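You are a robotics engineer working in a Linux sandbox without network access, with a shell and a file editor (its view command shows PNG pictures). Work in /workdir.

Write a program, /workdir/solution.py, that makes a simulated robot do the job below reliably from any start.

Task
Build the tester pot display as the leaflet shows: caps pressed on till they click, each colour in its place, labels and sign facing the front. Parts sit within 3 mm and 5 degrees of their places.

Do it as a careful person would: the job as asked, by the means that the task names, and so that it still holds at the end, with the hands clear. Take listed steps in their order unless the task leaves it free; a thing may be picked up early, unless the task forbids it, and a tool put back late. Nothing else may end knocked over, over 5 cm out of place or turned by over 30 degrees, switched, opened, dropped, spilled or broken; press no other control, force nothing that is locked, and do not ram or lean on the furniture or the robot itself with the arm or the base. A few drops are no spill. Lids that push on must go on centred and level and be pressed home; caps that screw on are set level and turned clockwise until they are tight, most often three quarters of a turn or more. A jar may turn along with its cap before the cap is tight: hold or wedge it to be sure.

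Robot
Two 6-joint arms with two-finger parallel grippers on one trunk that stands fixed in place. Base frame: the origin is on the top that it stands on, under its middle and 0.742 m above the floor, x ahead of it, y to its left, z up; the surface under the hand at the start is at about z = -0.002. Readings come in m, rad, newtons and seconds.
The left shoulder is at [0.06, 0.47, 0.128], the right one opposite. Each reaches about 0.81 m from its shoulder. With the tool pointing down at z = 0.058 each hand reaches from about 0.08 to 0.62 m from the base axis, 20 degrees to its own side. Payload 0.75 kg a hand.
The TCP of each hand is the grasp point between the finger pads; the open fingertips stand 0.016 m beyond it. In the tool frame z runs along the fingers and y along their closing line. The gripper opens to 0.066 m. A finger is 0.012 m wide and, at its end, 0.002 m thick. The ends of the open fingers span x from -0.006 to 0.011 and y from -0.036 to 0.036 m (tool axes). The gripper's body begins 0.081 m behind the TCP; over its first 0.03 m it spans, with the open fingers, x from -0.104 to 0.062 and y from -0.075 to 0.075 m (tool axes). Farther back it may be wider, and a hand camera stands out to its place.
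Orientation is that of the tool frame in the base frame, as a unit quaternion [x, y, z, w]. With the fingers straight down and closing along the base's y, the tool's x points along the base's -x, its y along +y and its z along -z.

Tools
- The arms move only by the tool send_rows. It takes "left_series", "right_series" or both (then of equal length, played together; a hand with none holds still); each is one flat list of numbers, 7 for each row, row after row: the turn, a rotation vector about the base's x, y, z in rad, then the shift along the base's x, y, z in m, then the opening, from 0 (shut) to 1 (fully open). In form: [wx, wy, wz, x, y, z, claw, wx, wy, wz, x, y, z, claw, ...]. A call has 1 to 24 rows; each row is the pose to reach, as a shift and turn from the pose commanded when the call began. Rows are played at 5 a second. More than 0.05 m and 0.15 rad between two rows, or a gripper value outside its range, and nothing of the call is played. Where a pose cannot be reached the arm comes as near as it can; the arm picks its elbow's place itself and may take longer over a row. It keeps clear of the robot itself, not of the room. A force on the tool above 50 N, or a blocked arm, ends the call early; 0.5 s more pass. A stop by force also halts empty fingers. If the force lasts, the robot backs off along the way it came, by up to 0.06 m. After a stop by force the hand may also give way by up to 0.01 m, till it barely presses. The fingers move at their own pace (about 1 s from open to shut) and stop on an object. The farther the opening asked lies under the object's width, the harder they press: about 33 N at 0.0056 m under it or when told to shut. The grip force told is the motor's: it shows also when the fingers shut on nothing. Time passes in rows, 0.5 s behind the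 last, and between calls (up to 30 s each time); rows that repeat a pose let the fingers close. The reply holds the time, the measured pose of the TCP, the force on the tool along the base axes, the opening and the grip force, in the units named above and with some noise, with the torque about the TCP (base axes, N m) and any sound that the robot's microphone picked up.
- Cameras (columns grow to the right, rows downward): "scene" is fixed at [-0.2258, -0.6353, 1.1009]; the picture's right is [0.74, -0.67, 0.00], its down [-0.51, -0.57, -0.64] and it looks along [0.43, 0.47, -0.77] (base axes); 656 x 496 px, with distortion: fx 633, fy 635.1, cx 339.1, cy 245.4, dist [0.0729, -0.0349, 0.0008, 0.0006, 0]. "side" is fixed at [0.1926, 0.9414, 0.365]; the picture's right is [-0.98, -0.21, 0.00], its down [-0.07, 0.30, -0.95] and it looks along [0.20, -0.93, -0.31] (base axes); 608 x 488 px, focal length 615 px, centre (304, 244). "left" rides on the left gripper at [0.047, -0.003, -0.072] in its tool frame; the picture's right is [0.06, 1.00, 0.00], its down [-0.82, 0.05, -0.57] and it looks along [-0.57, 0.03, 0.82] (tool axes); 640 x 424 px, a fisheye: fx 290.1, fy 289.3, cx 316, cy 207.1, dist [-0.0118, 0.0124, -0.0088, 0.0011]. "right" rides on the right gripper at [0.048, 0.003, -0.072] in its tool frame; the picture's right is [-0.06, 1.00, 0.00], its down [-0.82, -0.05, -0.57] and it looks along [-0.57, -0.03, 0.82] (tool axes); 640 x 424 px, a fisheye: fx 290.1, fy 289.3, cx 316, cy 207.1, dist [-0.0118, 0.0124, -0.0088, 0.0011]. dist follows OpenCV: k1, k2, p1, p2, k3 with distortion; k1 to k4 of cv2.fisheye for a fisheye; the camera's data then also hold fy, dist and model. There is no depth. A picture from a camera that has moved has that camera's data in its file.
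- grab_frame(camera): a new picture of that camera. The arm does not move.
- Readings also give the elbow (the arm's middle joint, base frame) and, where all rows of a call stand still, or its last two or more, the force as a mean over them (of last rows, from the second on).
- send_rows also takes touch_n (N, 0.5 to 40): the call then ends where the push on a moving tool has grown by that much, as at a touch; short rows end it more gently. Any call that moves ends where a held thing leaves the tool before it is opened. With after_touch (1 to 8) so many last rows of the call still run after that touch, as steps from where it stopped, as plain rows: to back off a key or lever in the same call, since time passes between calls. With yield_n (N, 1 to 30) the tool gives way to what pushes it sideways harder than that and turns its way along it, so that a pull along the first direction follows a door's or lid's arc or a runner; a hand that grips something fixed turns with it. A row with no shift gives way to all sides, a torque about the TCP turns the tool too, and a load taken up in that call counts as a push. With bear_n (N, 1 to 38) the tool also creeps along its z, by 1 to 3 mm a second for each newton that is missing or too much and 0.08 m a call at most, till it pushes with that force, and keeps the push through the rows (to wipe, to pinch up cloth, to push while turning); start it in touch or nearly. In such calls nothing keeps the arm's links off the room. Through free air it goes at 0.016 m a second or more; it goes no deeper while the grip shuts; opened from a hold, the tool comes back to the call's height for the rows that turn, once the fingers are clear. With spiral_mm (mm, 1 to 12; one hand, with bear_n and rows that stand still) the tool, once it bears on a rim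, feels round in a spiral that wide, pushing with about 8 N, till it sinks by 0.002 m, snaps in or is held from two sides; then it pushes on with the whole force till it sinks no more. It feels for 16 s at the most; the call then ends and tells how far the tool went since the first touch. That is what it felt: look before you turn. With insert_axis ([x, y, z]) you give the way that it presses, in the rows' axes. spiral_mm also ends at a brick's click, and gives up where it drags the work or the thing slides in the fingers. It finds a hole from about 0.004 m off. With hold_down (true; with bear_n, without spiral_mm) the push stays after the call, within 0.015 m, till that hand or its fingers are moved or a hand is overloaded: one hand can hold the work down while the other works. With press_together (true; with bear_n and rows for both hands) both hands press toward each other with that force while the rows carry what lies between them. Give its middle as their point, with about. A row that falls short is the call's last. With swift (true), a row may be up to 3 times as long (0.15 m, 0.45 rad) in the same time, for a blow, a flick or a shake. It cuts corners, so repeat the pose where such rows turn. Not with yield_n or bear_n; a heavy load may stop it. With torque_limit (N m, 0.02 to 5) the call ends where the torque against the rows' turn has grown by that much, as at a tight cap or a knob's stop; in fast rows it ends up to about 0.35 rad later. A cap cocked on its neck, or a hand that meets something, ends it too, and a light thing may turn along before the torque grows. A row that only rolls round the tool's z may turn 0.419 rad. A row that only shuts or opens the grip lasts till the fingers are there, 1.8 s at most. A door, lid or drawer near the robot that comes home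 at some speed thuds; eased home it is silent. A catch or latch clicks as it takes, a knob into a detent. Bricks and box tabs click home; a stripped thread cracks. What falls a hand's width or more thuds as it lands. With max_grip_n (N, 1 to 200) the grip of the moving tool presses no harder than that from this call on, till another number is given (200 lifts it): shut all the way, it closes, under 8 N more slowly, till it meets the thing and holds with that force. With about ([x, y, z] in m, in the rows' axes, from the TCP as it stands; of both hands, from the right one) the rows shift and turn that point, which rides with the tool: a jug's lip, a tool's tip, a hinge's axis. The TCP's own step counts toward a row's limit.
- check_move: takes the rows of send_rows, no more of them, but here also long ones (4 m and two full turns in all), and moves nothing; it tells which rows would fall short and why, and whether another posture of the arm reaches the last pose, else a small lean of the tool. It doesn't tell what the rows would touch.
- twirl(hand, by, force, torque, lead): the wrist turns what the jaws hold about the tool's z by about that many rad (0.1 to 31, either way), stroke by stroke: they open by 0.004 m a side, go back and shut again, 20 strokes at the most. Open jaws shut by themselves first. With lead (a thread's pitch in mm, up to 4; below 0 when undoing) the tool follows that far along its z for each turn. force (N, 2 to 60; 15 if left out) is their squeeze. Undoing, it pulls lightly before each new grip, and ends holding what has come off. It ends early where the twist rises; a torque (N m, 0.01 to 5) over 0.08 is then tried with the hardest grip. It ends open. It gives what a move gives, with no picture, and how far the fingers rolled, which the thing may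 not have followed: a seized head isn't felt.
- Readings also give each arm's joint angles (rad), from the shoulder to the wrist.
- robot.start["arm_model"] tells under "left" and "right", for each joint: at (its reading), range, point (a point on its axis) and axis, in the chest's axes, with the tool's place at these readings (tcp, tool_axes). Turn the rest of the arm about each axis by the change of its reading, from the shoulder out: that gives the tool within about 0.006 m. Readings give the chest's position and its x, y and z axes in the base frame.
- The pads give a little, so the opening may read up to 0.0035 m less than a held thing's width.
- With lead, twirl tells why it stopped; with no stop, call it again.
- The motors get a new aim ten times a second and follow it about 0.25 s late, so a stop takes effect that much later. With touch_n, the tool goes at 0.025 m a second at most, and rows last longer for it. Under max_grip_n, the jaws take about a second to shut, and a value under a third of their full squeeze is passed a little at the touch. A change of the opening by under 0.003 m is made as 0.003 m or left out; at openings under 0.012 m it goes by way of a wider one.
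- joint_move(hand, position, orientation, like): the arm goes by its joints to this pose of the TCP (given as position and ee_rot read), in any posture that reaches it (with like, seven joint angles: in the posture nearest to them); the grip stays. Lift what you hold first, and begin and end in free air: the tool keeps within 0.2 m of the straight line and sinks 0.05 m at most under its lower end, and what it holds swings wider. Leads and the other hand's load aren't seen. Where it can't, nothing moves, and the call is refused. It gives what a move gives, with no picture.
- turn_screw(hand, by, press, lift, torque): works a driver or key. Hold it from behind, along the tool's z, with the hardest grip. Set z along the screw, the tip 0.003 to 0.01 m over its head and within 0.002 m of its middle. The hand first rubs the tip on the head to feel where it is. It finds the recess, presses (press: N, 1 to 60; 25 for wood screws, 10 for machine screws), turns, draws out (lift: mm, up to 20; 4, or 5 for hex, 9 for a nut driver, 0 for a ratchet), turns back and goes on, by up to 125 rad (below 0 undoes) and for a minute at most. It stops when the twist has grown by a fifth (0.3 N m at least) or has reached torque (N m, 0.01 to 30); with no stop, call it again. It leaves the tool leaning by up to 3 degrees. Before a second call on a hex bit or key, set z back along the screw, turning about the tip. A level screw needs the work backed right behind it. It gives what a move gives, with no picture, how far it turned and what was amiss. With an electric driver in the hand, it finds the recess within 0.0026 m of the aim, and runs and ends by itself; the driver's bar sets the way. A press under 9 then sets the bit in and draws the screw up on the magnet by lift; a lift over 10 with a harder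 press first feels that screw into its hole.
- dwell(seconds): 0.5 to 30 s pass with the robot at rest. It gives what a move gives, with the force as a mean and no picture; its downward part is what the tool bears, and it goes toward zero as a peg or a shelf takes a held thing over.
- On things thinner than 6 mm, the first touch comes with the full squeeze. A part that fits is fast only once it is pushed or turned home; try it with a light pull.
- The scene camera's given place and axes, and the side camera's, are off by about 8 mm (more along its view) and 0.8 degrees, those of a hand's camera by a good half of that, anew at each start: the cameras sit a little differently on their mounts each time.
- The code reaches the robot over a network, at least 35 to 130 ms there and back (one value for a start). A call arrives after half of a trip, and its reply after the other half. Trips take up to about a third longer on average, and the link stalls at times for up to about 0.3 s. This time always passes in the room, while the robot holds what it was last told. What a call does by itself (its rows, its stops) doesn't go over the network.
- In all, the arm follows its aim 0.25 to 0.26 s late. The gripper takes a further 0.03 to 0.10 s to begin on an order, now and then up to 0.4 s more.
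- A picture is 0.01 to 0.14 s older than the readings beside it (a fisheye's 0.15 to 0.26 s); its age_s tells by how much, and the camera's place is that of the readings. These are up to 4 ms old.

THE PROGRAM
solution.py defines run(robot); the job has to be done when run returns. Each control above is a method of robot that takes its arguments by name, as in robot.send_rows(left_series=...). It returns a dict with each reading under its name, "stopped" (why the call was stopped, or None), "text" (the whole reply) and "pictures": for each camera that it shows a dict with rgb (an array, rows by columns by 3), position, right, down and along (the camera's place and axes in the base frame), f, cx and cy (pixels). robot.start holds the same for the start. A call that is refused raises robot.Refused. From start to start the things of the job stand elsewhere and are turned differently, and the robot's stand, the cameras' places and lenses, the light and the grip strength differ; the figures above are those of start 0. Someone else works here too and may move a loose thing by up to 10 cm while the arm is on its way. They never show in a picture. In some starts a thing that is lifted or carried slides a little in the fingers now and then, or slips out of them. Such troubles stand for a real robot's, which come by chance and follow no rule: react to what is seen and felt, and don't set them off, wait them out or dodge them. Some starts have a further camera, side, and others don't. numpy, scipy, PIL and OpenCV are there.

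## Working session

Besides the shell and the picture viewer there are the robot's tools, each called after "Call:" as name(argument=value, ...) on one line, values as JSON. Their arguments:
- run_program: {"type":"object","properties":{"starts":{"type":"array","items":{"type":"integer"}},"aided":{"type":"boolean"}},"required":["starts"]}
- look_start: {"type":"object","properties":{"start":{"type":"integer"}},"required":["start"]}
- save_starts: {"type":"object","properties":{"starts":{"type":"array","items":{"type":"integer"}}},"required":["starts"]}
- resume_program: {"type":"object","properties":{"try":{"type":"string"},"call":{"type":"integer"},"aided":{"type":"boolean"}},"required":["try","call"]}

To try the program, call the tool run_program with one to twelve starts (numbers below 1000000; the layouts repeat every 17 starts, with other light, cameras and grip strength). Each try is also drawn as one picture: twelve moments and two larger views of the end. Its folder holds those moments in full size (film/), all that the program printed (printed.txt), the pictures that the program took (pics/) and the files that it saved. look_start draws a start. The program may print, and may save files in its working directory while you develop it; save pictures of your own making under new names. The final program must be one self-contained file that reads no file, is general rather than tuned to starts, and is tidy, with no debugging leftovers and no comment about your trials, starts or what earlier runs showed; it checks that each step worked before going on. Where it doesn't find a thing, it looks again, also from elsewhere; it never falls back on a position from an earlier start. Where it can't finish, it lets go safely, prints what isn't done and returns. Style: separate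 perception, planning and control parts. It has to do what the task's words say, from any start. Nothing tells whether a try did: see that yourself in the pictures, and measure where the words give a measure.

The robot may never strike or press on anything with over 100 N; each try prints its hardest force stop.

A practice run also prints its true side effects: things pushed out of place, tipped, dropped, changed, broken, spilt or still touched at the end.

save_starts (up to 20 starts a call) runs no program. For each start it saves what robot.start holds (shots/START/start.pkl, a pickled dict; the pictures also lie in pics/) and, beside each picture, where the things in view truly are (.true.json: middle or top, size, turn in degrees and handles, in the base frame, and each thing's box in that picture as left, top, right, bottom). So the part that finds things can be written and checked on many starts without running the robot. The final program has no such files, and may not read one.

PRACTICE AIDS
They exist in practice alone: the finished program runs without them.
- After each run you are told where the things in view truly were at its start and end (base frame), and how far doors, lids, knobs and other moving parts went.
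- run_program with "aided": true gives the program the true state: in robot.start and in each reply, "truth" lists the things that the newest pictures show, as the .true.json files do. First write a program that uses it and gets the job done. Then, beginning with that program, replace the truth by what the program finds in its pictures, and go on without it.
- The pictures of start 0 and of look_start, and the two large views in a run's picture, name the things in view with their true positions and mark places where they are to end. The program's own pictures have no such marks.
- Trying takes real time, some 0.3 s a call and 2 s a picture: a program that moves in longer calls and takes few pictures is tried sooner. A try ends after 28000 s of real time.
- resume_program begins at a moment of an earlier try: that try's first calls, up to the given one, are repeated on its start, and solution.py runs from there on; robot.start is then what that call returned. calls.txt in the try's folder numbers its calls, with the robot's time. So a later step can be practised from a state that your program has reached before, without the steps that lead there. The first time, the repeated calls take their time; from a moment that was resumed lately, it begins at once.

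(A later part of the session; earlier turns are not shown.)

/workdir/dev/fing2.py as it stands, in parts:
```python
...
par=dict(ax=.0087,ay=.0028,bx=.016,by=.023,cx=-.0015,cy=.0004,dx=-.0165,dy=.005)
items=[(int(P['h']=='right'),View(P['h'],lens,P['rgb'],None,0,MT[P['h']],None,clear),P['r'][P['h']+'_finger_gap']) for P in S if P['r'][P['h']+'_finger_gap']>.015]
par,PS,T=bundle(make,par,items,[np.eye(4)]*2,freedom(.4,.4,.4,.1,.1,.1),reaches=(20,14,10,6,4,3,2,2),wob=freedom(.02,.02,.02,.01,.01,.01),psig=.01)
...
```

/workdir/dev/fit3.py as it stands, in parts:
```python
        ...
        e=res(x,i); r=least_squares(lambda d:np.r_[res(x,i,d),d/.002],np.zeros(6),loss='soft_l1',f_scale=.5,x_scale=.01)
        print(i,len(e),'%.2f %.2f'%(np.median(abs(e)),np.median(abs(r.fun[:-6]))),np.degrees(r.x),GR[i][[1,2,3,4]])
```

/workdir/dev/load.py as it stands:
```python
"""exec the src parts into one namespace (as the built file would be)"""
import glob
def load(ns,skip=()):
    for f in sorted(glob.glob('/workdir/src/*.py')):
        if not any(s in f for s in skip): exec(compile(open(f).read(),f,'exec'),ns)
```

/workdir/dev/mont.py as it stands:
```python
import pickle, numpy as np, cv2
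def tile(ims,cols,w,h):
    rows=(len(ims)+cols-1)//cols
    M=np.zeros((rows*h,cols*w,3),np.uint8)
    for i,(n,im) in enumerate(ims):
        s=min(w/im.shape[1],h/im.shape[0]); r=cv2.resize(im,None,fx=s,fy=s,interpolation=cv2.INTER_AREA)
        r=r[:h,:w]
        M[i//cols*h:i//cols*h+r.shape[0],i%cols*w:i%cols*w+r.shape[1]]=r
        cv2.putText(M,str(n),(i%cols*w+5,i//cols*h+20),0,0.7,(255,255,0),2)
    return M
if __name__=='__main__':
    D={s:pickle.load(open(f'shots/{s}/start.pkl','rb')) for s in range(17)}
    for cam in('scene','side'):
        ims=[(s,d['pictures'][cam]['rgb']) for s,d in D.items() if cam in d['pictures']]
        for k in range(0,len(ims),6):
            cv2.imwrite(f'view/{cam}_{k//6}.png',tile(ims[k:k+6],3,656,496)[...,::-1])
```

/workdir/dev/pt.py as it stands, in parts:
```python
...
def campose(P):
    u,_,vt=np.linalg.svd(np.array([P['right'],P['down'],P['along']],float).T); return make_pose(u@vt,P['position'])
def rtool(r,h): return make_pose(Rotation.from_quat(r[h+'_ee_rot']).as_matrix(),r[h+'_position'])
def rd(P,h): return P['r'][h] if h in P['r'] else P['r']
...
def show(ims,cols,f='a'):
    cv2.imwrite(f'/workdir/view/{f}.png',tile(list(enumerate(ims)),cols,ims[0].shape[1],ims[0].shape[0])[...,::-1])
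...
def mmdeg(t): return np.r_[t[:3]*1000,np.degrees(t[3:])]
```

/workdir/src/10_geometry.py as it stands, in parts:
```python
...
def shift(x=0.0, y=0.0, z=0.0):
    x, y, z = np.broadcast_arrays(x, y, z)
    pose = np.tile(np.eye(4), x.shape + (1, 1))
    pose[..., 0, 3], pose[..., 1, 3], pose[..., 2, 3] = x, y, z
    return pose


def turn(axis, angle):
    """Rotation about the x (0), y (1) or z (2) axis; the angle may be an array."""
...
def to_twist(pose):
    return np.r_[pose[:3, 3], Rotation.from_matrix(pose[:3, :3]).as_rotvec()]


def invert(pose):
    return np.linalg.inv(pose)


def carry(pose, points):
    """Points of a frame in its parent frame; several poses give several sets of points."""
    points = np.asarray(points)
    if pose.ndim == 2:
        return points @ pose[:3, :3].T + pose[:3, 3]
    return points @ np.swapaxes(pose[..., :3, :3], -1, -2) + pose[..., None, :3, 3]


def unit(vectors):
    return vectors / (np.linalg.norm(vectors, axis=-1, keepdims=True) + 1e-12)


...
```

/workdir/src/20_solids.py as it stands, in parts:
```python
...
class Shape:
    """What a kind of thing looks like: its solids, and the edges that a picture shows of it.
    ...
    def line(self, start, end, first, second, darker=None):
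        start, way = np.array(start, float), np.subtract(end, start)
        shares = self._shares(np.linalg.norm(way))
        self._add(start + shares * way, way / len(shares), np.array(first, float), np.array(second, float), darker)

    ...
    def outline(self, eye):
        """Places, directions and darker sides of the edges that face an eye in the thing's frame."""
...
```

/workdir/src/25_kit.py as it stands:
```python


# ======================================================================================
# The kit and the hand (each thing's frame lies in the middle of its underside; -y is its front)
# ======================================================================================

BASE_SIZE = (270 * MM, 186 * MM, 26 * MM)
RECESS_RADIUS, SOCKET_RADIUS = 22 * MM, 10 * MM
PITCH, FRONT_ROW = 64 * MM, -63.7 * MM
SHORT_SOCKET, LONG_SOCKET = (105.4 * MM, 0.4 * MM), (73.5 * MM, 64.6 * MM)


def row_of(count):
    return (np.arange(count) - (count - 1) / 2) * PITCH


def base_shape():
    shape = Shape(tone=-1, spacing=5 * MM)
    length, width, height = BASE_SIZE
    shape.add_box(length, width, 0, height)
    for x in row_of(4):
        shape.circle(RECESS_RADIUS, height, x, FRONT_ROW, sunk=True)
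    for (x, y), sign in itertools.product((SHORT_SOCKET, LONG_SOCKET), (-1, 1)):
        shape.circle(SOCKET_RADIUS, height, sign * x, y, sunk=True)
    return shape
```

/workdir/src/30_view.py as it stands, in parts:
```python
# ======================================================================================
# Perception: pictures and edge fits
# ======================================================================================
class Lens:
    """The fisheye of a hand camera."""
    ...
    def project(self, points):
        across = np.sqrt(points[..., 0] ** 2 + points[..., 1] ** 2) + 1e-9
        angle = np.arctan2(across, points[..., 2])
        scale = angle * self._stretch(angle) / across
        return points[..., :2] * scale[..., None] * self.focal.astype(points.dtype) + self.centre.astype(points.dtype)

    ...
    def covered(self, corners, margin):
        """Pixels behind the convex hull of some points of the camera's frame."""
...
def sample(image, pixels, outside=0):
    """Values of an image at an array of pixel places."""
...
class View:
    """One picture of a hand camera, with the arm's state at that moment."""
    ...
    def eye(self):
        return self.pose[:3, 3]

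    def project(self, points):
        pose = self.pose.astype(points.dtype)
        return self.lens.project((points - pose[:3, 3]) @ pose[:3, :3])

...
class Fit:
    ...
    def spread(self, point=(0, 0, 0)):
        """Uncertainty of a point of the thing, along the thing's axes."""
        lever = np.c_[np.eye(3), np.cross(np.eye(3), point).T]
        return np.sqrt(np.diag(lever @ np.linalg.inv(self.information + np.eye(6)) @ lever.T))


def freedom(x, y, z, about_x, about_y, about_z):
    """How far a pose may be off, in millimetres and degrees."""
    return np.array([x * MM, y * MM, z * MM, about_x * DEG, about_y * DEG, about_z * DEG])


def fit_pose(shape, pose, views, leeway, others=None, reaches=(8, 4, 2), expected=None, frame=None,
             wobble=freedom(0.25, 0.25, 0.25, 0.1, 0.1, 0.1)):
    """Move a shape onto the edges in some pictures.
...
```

View /workdir/view/a.png

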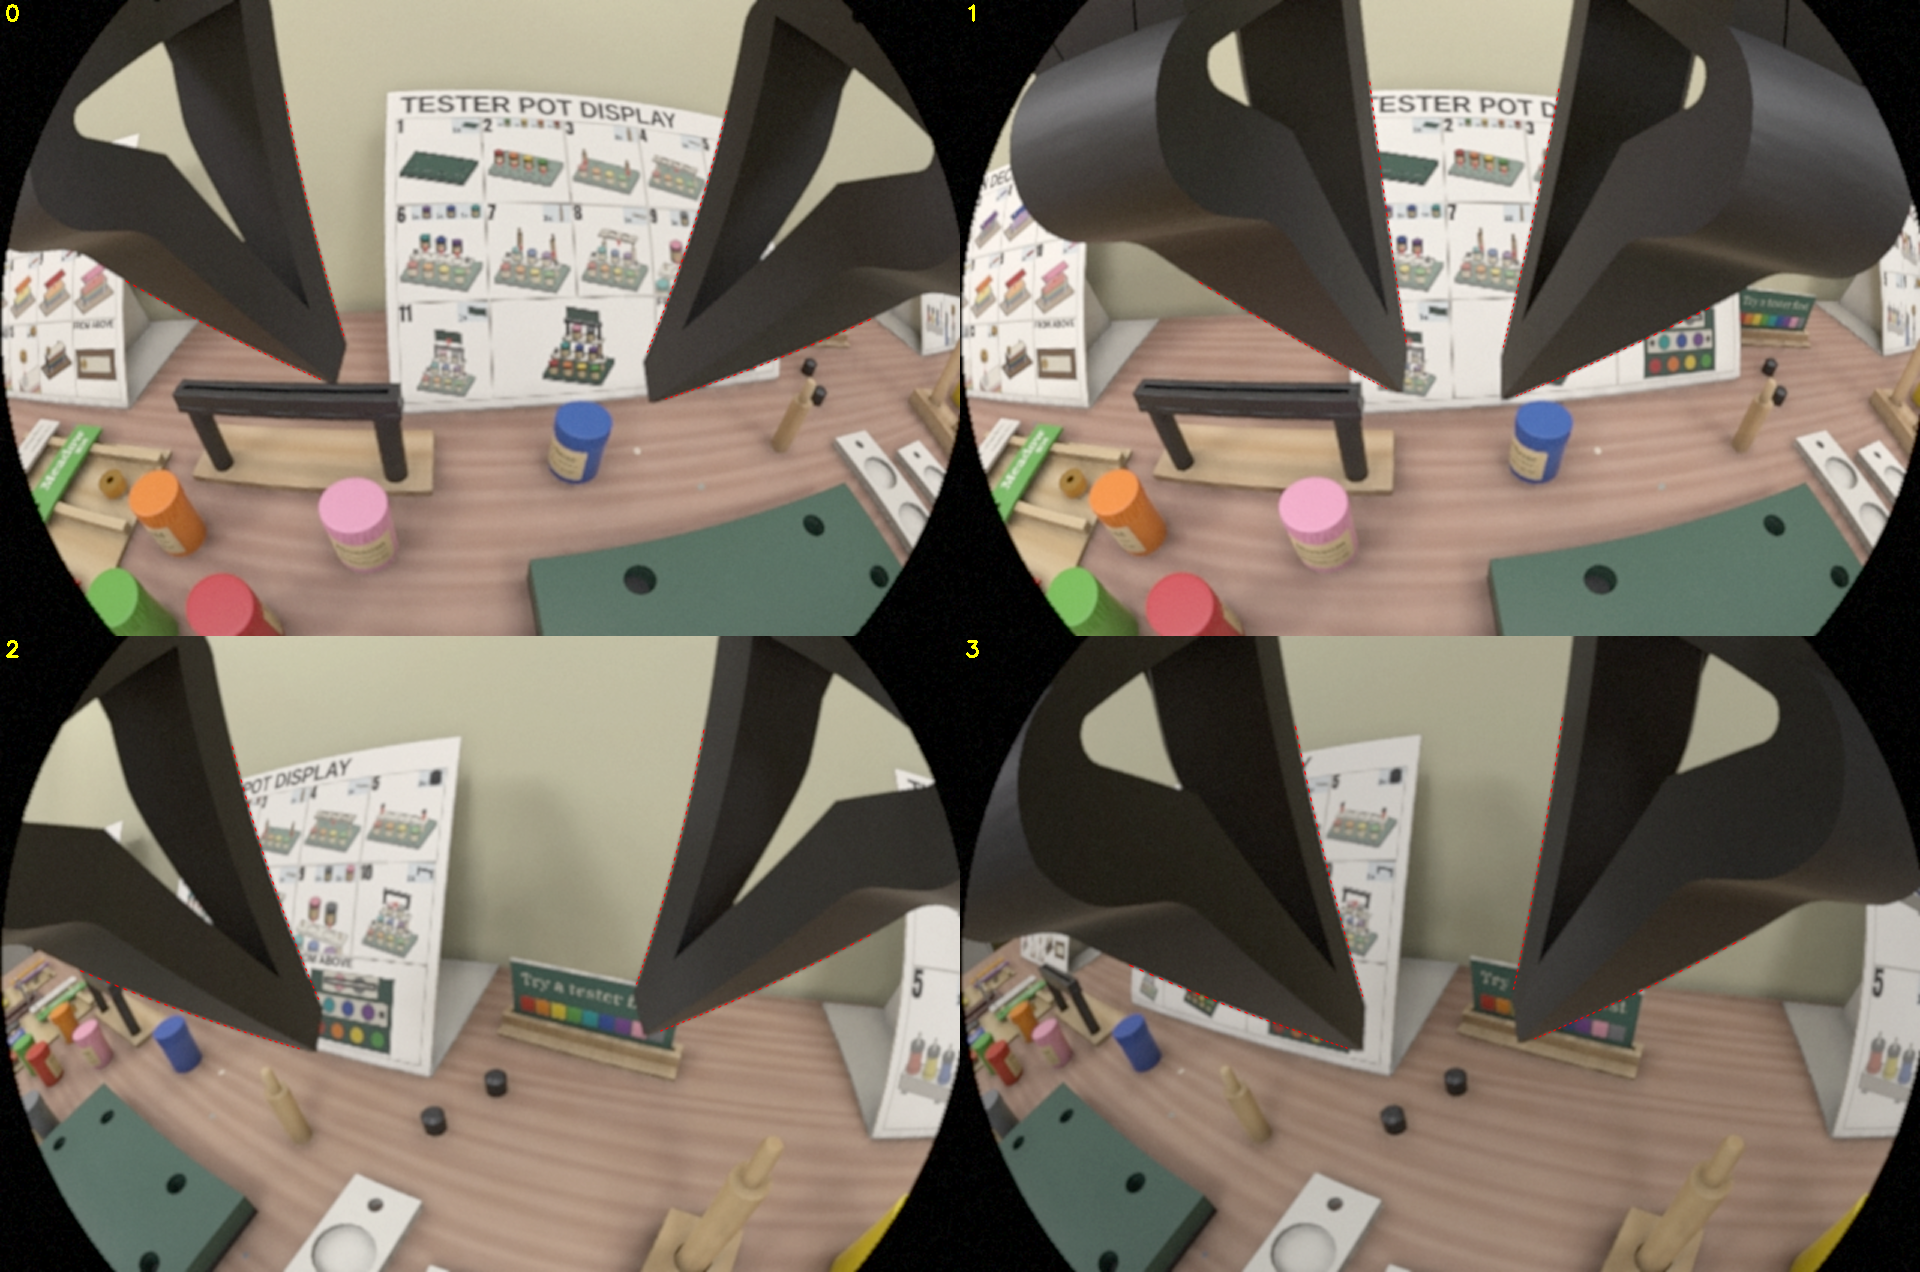

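```bash
cd /workdir && cat >> src/30_view.py <<'EOF'


def edge_field(view, blur):
    """Edge directions as doubled angles, weighted by how clear each edge is, and blurred."""
    image = cv2.GaussianBlur(view.rgb.astype(np.float32), (0, 0), 0.9)
    grey = image.mean(2, keepdims=True)
    channels = np.dstack([grey, 1.2 * (image - grey)])
    dx, dy = (cv2.Sobel(channels, cv2.CV_32F, a, b, scale=0.25) for a, b in ((1, 0), (0, 1)))
    xx, yy, xy = (dx * dx).sum(2), (dy * dy).sum(2), (dx * dy).sum(2)
    energy = xx + yy
    ridge = energy / (cv2.dilate(energy, np.ones((5, 5))) + 1e-6)
    scale = ridge * (view.clear > 0) / (energy + (2.5 + 0.035 * grey[..., 0]) ** 2)
    return cv2.GaussianBlur(np.dstack([(xx - yy) * scale, 2 * xy * scale]), (0, 0), blur) * max(1, 0.8 * blur)


def edge_scores(shape, poses, views, blur, round_thing=False, samples=40):
    """How well the edges of a shape agree with the pictures, for many poses at once."""
    found, possible = np.zeros(len(poses)), np.zeros(len(poses))
    middle = shape.edges[:, 0].mean(0)
    centres = carry(poses, middle[None])[:, 0]
    for view in views:
        pixels = view.project(centres)
        index = np.flatnonzero((np.abs(pixels - view.lens.centre) < view.lens.centre + 30).all(1))
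        if not len(index):
            continue
        grain, placed = edge_field(view, blur), poses[index]
        eyes = np.einsum("nij,ni->nj", placed[:, :3, :3], view.eye - centres[index])
        if round_thing:
            placed = placed @ turn(2, np.arctan2(eyes[:, 1], eyes[:, 0]))
            eyes = np.c_[np.hypot(eyes[:, 0], eyes[:, 1]), 0 * index, eyes[:, 2]]
        groups = np.round(unit(eyes) * 3.5) @ [1, 16, 256]
        placed = (invert(view.pose) @ placed).astype(np.float32)
        for group in np.unique(groups):
            members = np.flatnonzero(groups == group)
            points, pieces, _ = shape.outline(middle + np.median(eyes[members], 0))
            pick = np.unique(np.linspace(0, len(points) - 1, samples).astype(int))[:len(points)]
            ends = np.r_[points[pick], points[pick] + 0.3 * pieces[pick]].astype(np.float32)
            for chunk in np.array_split(members, len(members) // 3000 + 1):
                start, end = np.split(view.lens.project(carry(placed[chunk], ends)), 2, axis=1)
                dx, dy = np.moveaxis(end - start, -1, 0)
                square, value = dx * dx + dy * dy + 1e-9, sample(grain, start)
                weight = np.minimum(np.sqrt(square), 1.5) * (sample(view.clear, start) > 254)
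                agreement = (value[..., 0] * (dy * dy - dx * dx) - 2 * value[..., 1] * dx * dy) / square
                found[index[chunk]] += (weight * agreement).sum(1)
                possible[index[chunk]] += weight.sum(1)
    return found / (possible + 0.4 * samples)


def grid(*spans):
    """All combinations of values from -limit to limit, for (limit, step) pairs."""
    axes = [np.arange(-round(limit / step), round(limit / step) + 1) * step for limit, step in spans]
    return [axis.ravel() for axis in np.meshgrid(*axes, indexing="ij")]
EOF
cat >> src/25_kit.py <<'EOF'


def finger_shape(gap):
    """The two straight edges of each finger that the hand's own camera sees against the room."""
    shape = Shape(spacing=1.5 * MM)
    toward_camera = (1, 0, 0)
    for sign in (-1, 1):
        outer = (np.array([[8.86, 2.66, 14], [17.34, 21.22, -28]]) * MM + [0, gap / 2, 0]) * [1, sign, 1]
        inner = (np.array([[-2.17, 0.22, 14], [-20.25, 5.31, -36]]) * MM + [0, gap / 2, 0]) * [1, sign, 1]
        shape.line(*outer, toward_camera, toward_camera, darker=(0, -sign, 0))
        shape.line(*inner, toward_camera, toward_camera, darker=(0, sign, 0))
    return shape
EOF
cat > dev/fing3.py <<'EOF'
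from pt import *
out={}
for s in range(17):
    D=pickle.load(open(f'/workdir/data/survey{s}.pkl','rb'))
    for h in('left','right'):
        t0=time.time()
        nom=invert(rtool(D['start'],h))@campose(D['start']['pictures'][h])
        S=[p for p in D['shots'] if p['h']==h]
        if s==0: lens=Lens(S[0]); clear=np.uint8(lens.rays[...,2]>np.cos(60*DEG))*255
        sv=[p for p in S if p['tag']=='survey']
        bright=np.sort([p['rgb'] for p in sv],0)[-3]
        V=[View(h,lens,bright,None,0,nom,None,clear)]; sh=finger_shape(rd(sv[0],h)[h+'_finger_gap'])
        C=shift(*grid((10*MM,2*MM),(10*MM,2*MM),(22*MM,2*MM))); sc=edge_scores(sh,C,V,5,samples=60)
        F=fit_pose(sh,C[sc.argmax()],V,freedom(6,6,10,.6,.6,.6),reaches=(14,8,4,2),expected=np.eye(4),frame=nom,wobble=freedom(.02,.02,.02,.01,.01,.01))
        m=invert(F.pose)@nom
        P=[p for p in S if p['tag']=='finger'][1]; v=View(h,lens,P['rgb'],None,0,m,None,clear)
        G=fit_pose(finger_shape(rd(P,h)[h+'_finger_gap']),np.eye(4),[v],freedom(2,2,2,.5,.5,.5),reaches=(6,3,2),wobble=freedom(.02,.02,.02,.01,.01,.01))
        out[s,h]=m
        print(s,h,'%.2f %.2f'%(sc.max(),F.support),mmdeg(to_twist(invert(nom)@m)),F.spread()*1000,'| %.2f'%G.support,mmdeg(to_twist(G.pose)),'%.1f'%(time.time()-t0))
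pickle.dump(out,open('/workdir/data/mounts.pkl','wb'))
EOF
cd dev && python fing3.py
```

```text
0 left 0.49 0.97 [ 1.59 -5.46  7.22 -0.45  0.61 -0.3 ] [0.05 0.05 0.12] | 0.94 [-0.14  0.02  0.19  0.11 -0.13  0.31] 0.2
0 right 0.57 0.97 [-1.62 -1.76 11.68 -0.14  0.12 -0.08] [0.04 0.05 0.11] | 0.92 [-0.39 -0.01  0.96 -0.13 -0.03 -0.22] 0.2
1 left 0.47 0.97 [-3.42 -5.41 -2.14 -0.4   0.1   0.23] [0.06 0.06 0.14] | 0.95 [-0.24  0.04  0.39  0.03 -0.11  0.24] 0.2
1 right 0.51 0.97 [-1.7   4.24  1.14 -0.17  0.35  0.3 ] [0.05 0.05 0.13] | 0.93 [-0.19 -0.02  0.45 -0.01 -0.05 -0.12] 0.2
2 left 0.50 0.97 [-2.81  3.7   1.49 -0.19 -0.14 -0.14] [0.05 0.05 0.13] | 0.88 [-0.55  0.05  1.53 -0.06  0.04  0.03] 0.2
2 right 0.47 0.97 [ 0.52 -0.13 -5.76 -0.66  0.01  0.32] [0.06 0.05 0.14] | 0.88 [-0.48 -0.08  1.06 -0.03 -0.01 -0.27] 0.2
3 left 0.50 0.97 [ 1.46 -0.9  -5.53  0.06  0.51 -0.11] [0.06 0.05 0.14] | 0.95 [-0.46  0.    0.94  0.09 -0.1   0.18] 0.2
3 right 0.48 0.97 [ 2.56  0.98  5.64 -0.39 -0.13 -0.31] [0.05 0.05 0.12] | 0.93 [-0.46 -0.05  1.07 -0.12 -0.05 -0.16] 0.2
4 left 0.47 0.97 [ 3.61 -3.    5.89 -0.22  0.54  0.64] [0.05 0.05 0.12] | 0.90 [-0.5  -0.03  1.04  0.19 -0.11  0.25] 0.1
4 right 0.48 0.97 [ 0.91 -1.22 -4.58 -0.64  0.36  0.34] [0.06 0.06 0.14] | 0.93 [-0.23 -0.05  0.51 -0.05  0.01 -0.28] 0.2
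5 left 0.47 0.97 [-4.23 -0.94 -3.6   0.04  0.37  0.13] [0.06 0.05 0.14] | 0.95 [-0.37  0.03  0.72  0.06 -0.08  0.1 ] 0.1
5 right 0.50 0.97 [-0.02 -0.8  -4.75 -0.35  0.05  0.41] [0.06 0.05 0.14] | 0.93 [-0.   -0.02 -0.07 -0.07 -0.03 -0.22] 0.2
6 left 0.49 0.97 [-5.78 -0.2   6.99 -0.21  0.71  0.04] [0.05 0.05 0.12] | 0.93 [-0.23  0.05  0.45  0.08 -0.12  0.13] 0.2
6 right 0.59 0.97 [-7.36 -2.5   3.97  0.1   0.26 -0.09] [0.05 0.05 0.12] | 0.96 [-0.16 -0.04  0.34 -0.04 -0.03 -0.27] 0.1
7 left 0.47 0.97 [-3.45 -3.79 -5.2  -0.15  0.25  0.21] [0.06 0.06 0.15] | 0.95 [-0.35  0.06  0.65  0.02 -0.12  0.2 ] 0.1
7 right 0.46 0.97 [ 1.32  0.91  0.27 -0.35  0.07 -0.02] [0.05 0.05 0.13] | 0.90 [-0.34 -0.04  0.83 -0.08 -0.01 -0.2 ] 0.2
8 left 0.41 0.97 [-3.64 -4.85  0.97 -0.42  0.42  0.47] [0.06 0.05 0.13] | 0.93 [-0.31  0.03  0.62  0.08 -0.06  0.21] 0.2
8 right 0.49 0.96 [ 2.    0.83  3.84 -0.61 -0.24 -0.19] [0.05 0.05 0.12] | 0.91 [-0.11 -0.03  0.18 -0.14 -0.08 -0.24] 0.1
9 left 0.48 0.97 [ 8.27  4.09 -8.46 -0.42  0.16 -0.05] [0.06 0.05 0.15] | 0.89 [-0.59 -0.12  1.58 -0.    0.15  0.02] 0.2
9 right 0.57 0.97 [ 3.02 -3.81 -3.51 -0.06  0.14  0.56] [0.06 0.06 0.14] | 0.93 [-0.22 -0.07  0.43 -0.06 -0.09 -0.26] 0.1
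10 left 0.46 0.97 [-2.82  2.66 -8.4  -0.24  0.51  0.3 ] [0.06 0.05 0.15] | 0.87 [-0.06 -0.    0.16  0.08 -0.02  0.15] 0.2
10 right 0.45 0.97 [ 2.06 -1.23  1.96 -0.64 -0.52 -0.3 ] [0.05 0.05 0.13] | 0.91 [-0.33 -0.07  0.66 -0.06 -0.07 -0.2 ] 0.2
11 left 0.52 0.97 [-2.06 -0.75 -2.03 -0.63 -0.66 -0.38] [0.06 0.05 0.14] | 0.94 [-0.35 -0.02  0.79 -0.01 -0.03  0.09] 0.2
11 right 0.51 0.97 [ 2.39 -1.82 -8.67 -0.06 -0.11  0.36] [0.06 0.06 0.15] | 0.89 [-0.45 -0.09  0.92 -0.12 -0.03 -0.41] 0.1
12 left 0.50 0.97 [ 1.77  0.44 -1.9  -0.38  0.03 -0.26] [0.05 0.05 0.14] | 0.93 [ 0.02  0.02 -0.14  0.01 -0.04  0.16] 0.2
12 right 0.51 0.97 [-0.73 -3.1  -3.29  0.08 -0.2   0.18] [0.06 0.06 0.14] | 0.93 [-0.18 -0.07  0.3  -0.11 -0.12 -0.39] 0.1
13 left 0.53 0.97 [ 5.83 -4.75 -5.04 -0.2   0.43 -0.37] [0.06 0.06 0.14] | 0.96 [-0.39 -0.05  0.7   0.1  -0.12  0.2 ] 0.2
13 right 0.46 0.97 [-1.53  0.41  1.09 -0.06  0.11 -0.63] [0.05 0.05 0.13] | 0.94 [ 0.09 -0.04 -0.3  -0.06 -0.05 -0.25] 0.1
14 left 0.48 0.97 [ 1.19 -8.3   7.61  0.11  0.24  0.01] [0.05 0.06 0.11] | 0.94 [-0.3   0.    0.53  0.14 -0.08  0.36] 0.2
14 right 0.52 0.97 [ 1.47 -2.86 -6.83 -0.01  0.05  0.06] [0.06 0.06 0.15] | 0.92 [-0.2  -0.07  0.29 -0.09 -0.11 -0.36] 0.1
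15 left 0.53 0.97 [-0.38  0.15 -2.64 -0.22  0.57 -0.08] [0.06 0.05 0.14] | 0.90 [ 0.02 -0.03 -0.14  0.07 -0.04  0.1 ] 0.1
15 right 0.52 0.97 [-0.08  4.84  3.04 -0.63 -0.37  0.32] [0.05 0.05 0.13] | 0.93 [-0.23 -0.01  0.68 -0.06  0.04 -0.11] 0.2
16 left 0.44 0.97 [ 0.39 -0.31  2.99  0.05  0.38 -0.02] [0.05 0.05 0.12] | 0.92 [-0.47  0.01  1.04  0.02 -0.07  0.12] 0.2
16 right 0.53 0.97 [-0.14  0.3   0.75  0.13  0.1  -0.14] [0.05 0.05 0.13] | 0.92 [-0.11  0.01  0.25 -0.07  0.   -0.16] 0.2
```

```bash
cd /workdir && cat >> src/25_kit.py <<'EOF'


def finger_hulls(gap):
    """Corners of convex pieces that together cover the fingers, in the tool frame."""
    blade = [(8.5, 0, 16.5), (8.5, 2, 16.5), (-1.3, 0, 16.5), (-1.3, 2, 16.5), (20, 5.5, -38), (19.5, 25.5, -38),
             (-34, 8, -70), (-34, 33, -70), (10, 8, -62), (10, 33, -62)]
    angles = np.linspace(0, 2 * np.pi, 14, endpoint=False)
    knuckle = [(13 + 12.5 * np.cos(a), y, -51 + 13.5 * np.sin(a)) for a in angles for y in (6.5, 32)]
    carriage = list(itertools.product((-34, 16), (12, 50), (-75, -58)))
    return [(np.array(piece) * MM + [0, gap / 2, 0]) * [1, sign, 1]
            for piece in (blade, knuckle, carriage) for sign in (-1, 1)]
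EOF
cat > dev/fing4.py <<'EOF'
from pt import *
M=pickle.load(open('/workdir/data/mounts.pkl','rb')); ims=[]
for s,h in((0,'left'),(9,'left'),(11,'right'),(6,'right'),(14,'left'),(10,'left')):
    D=pickle.load(open(f'/workdir/data/survey{s}.pkl','rb')); S=[p for p in D['shots'] if p['h']==h]; lens=Lens(S[0])
    sv=[p for p in S if p['tag']=='survey']; P=[p for p in S if p['tag']=='finger'][1]
    for im,g in((np.sort([p['rgb'] for p in sv],0)[-3],.066),(P['rgb'],rd(P,h)[h+'_finger_gap'])):
        m=lens.rays[...,2]<np.cos(61*DEG)
        for c in finger_hulls(g): m|=lens.covered(carry(invert(M[s,h]),c),.0)
        im=(255*(im/255.)**.6).astype(np.uint8); e=cv2.morphologyEx(m.astype(np.uint8),cv2.MORPH_GRADIENT,np.ones((2,2)))>0; im[e]=(255,0,0); ims.append(im[::-1,::-1].copy())
show(ims[:9],3)
EOF
cd dev && python fing4.py
```

```text
(no output)
```

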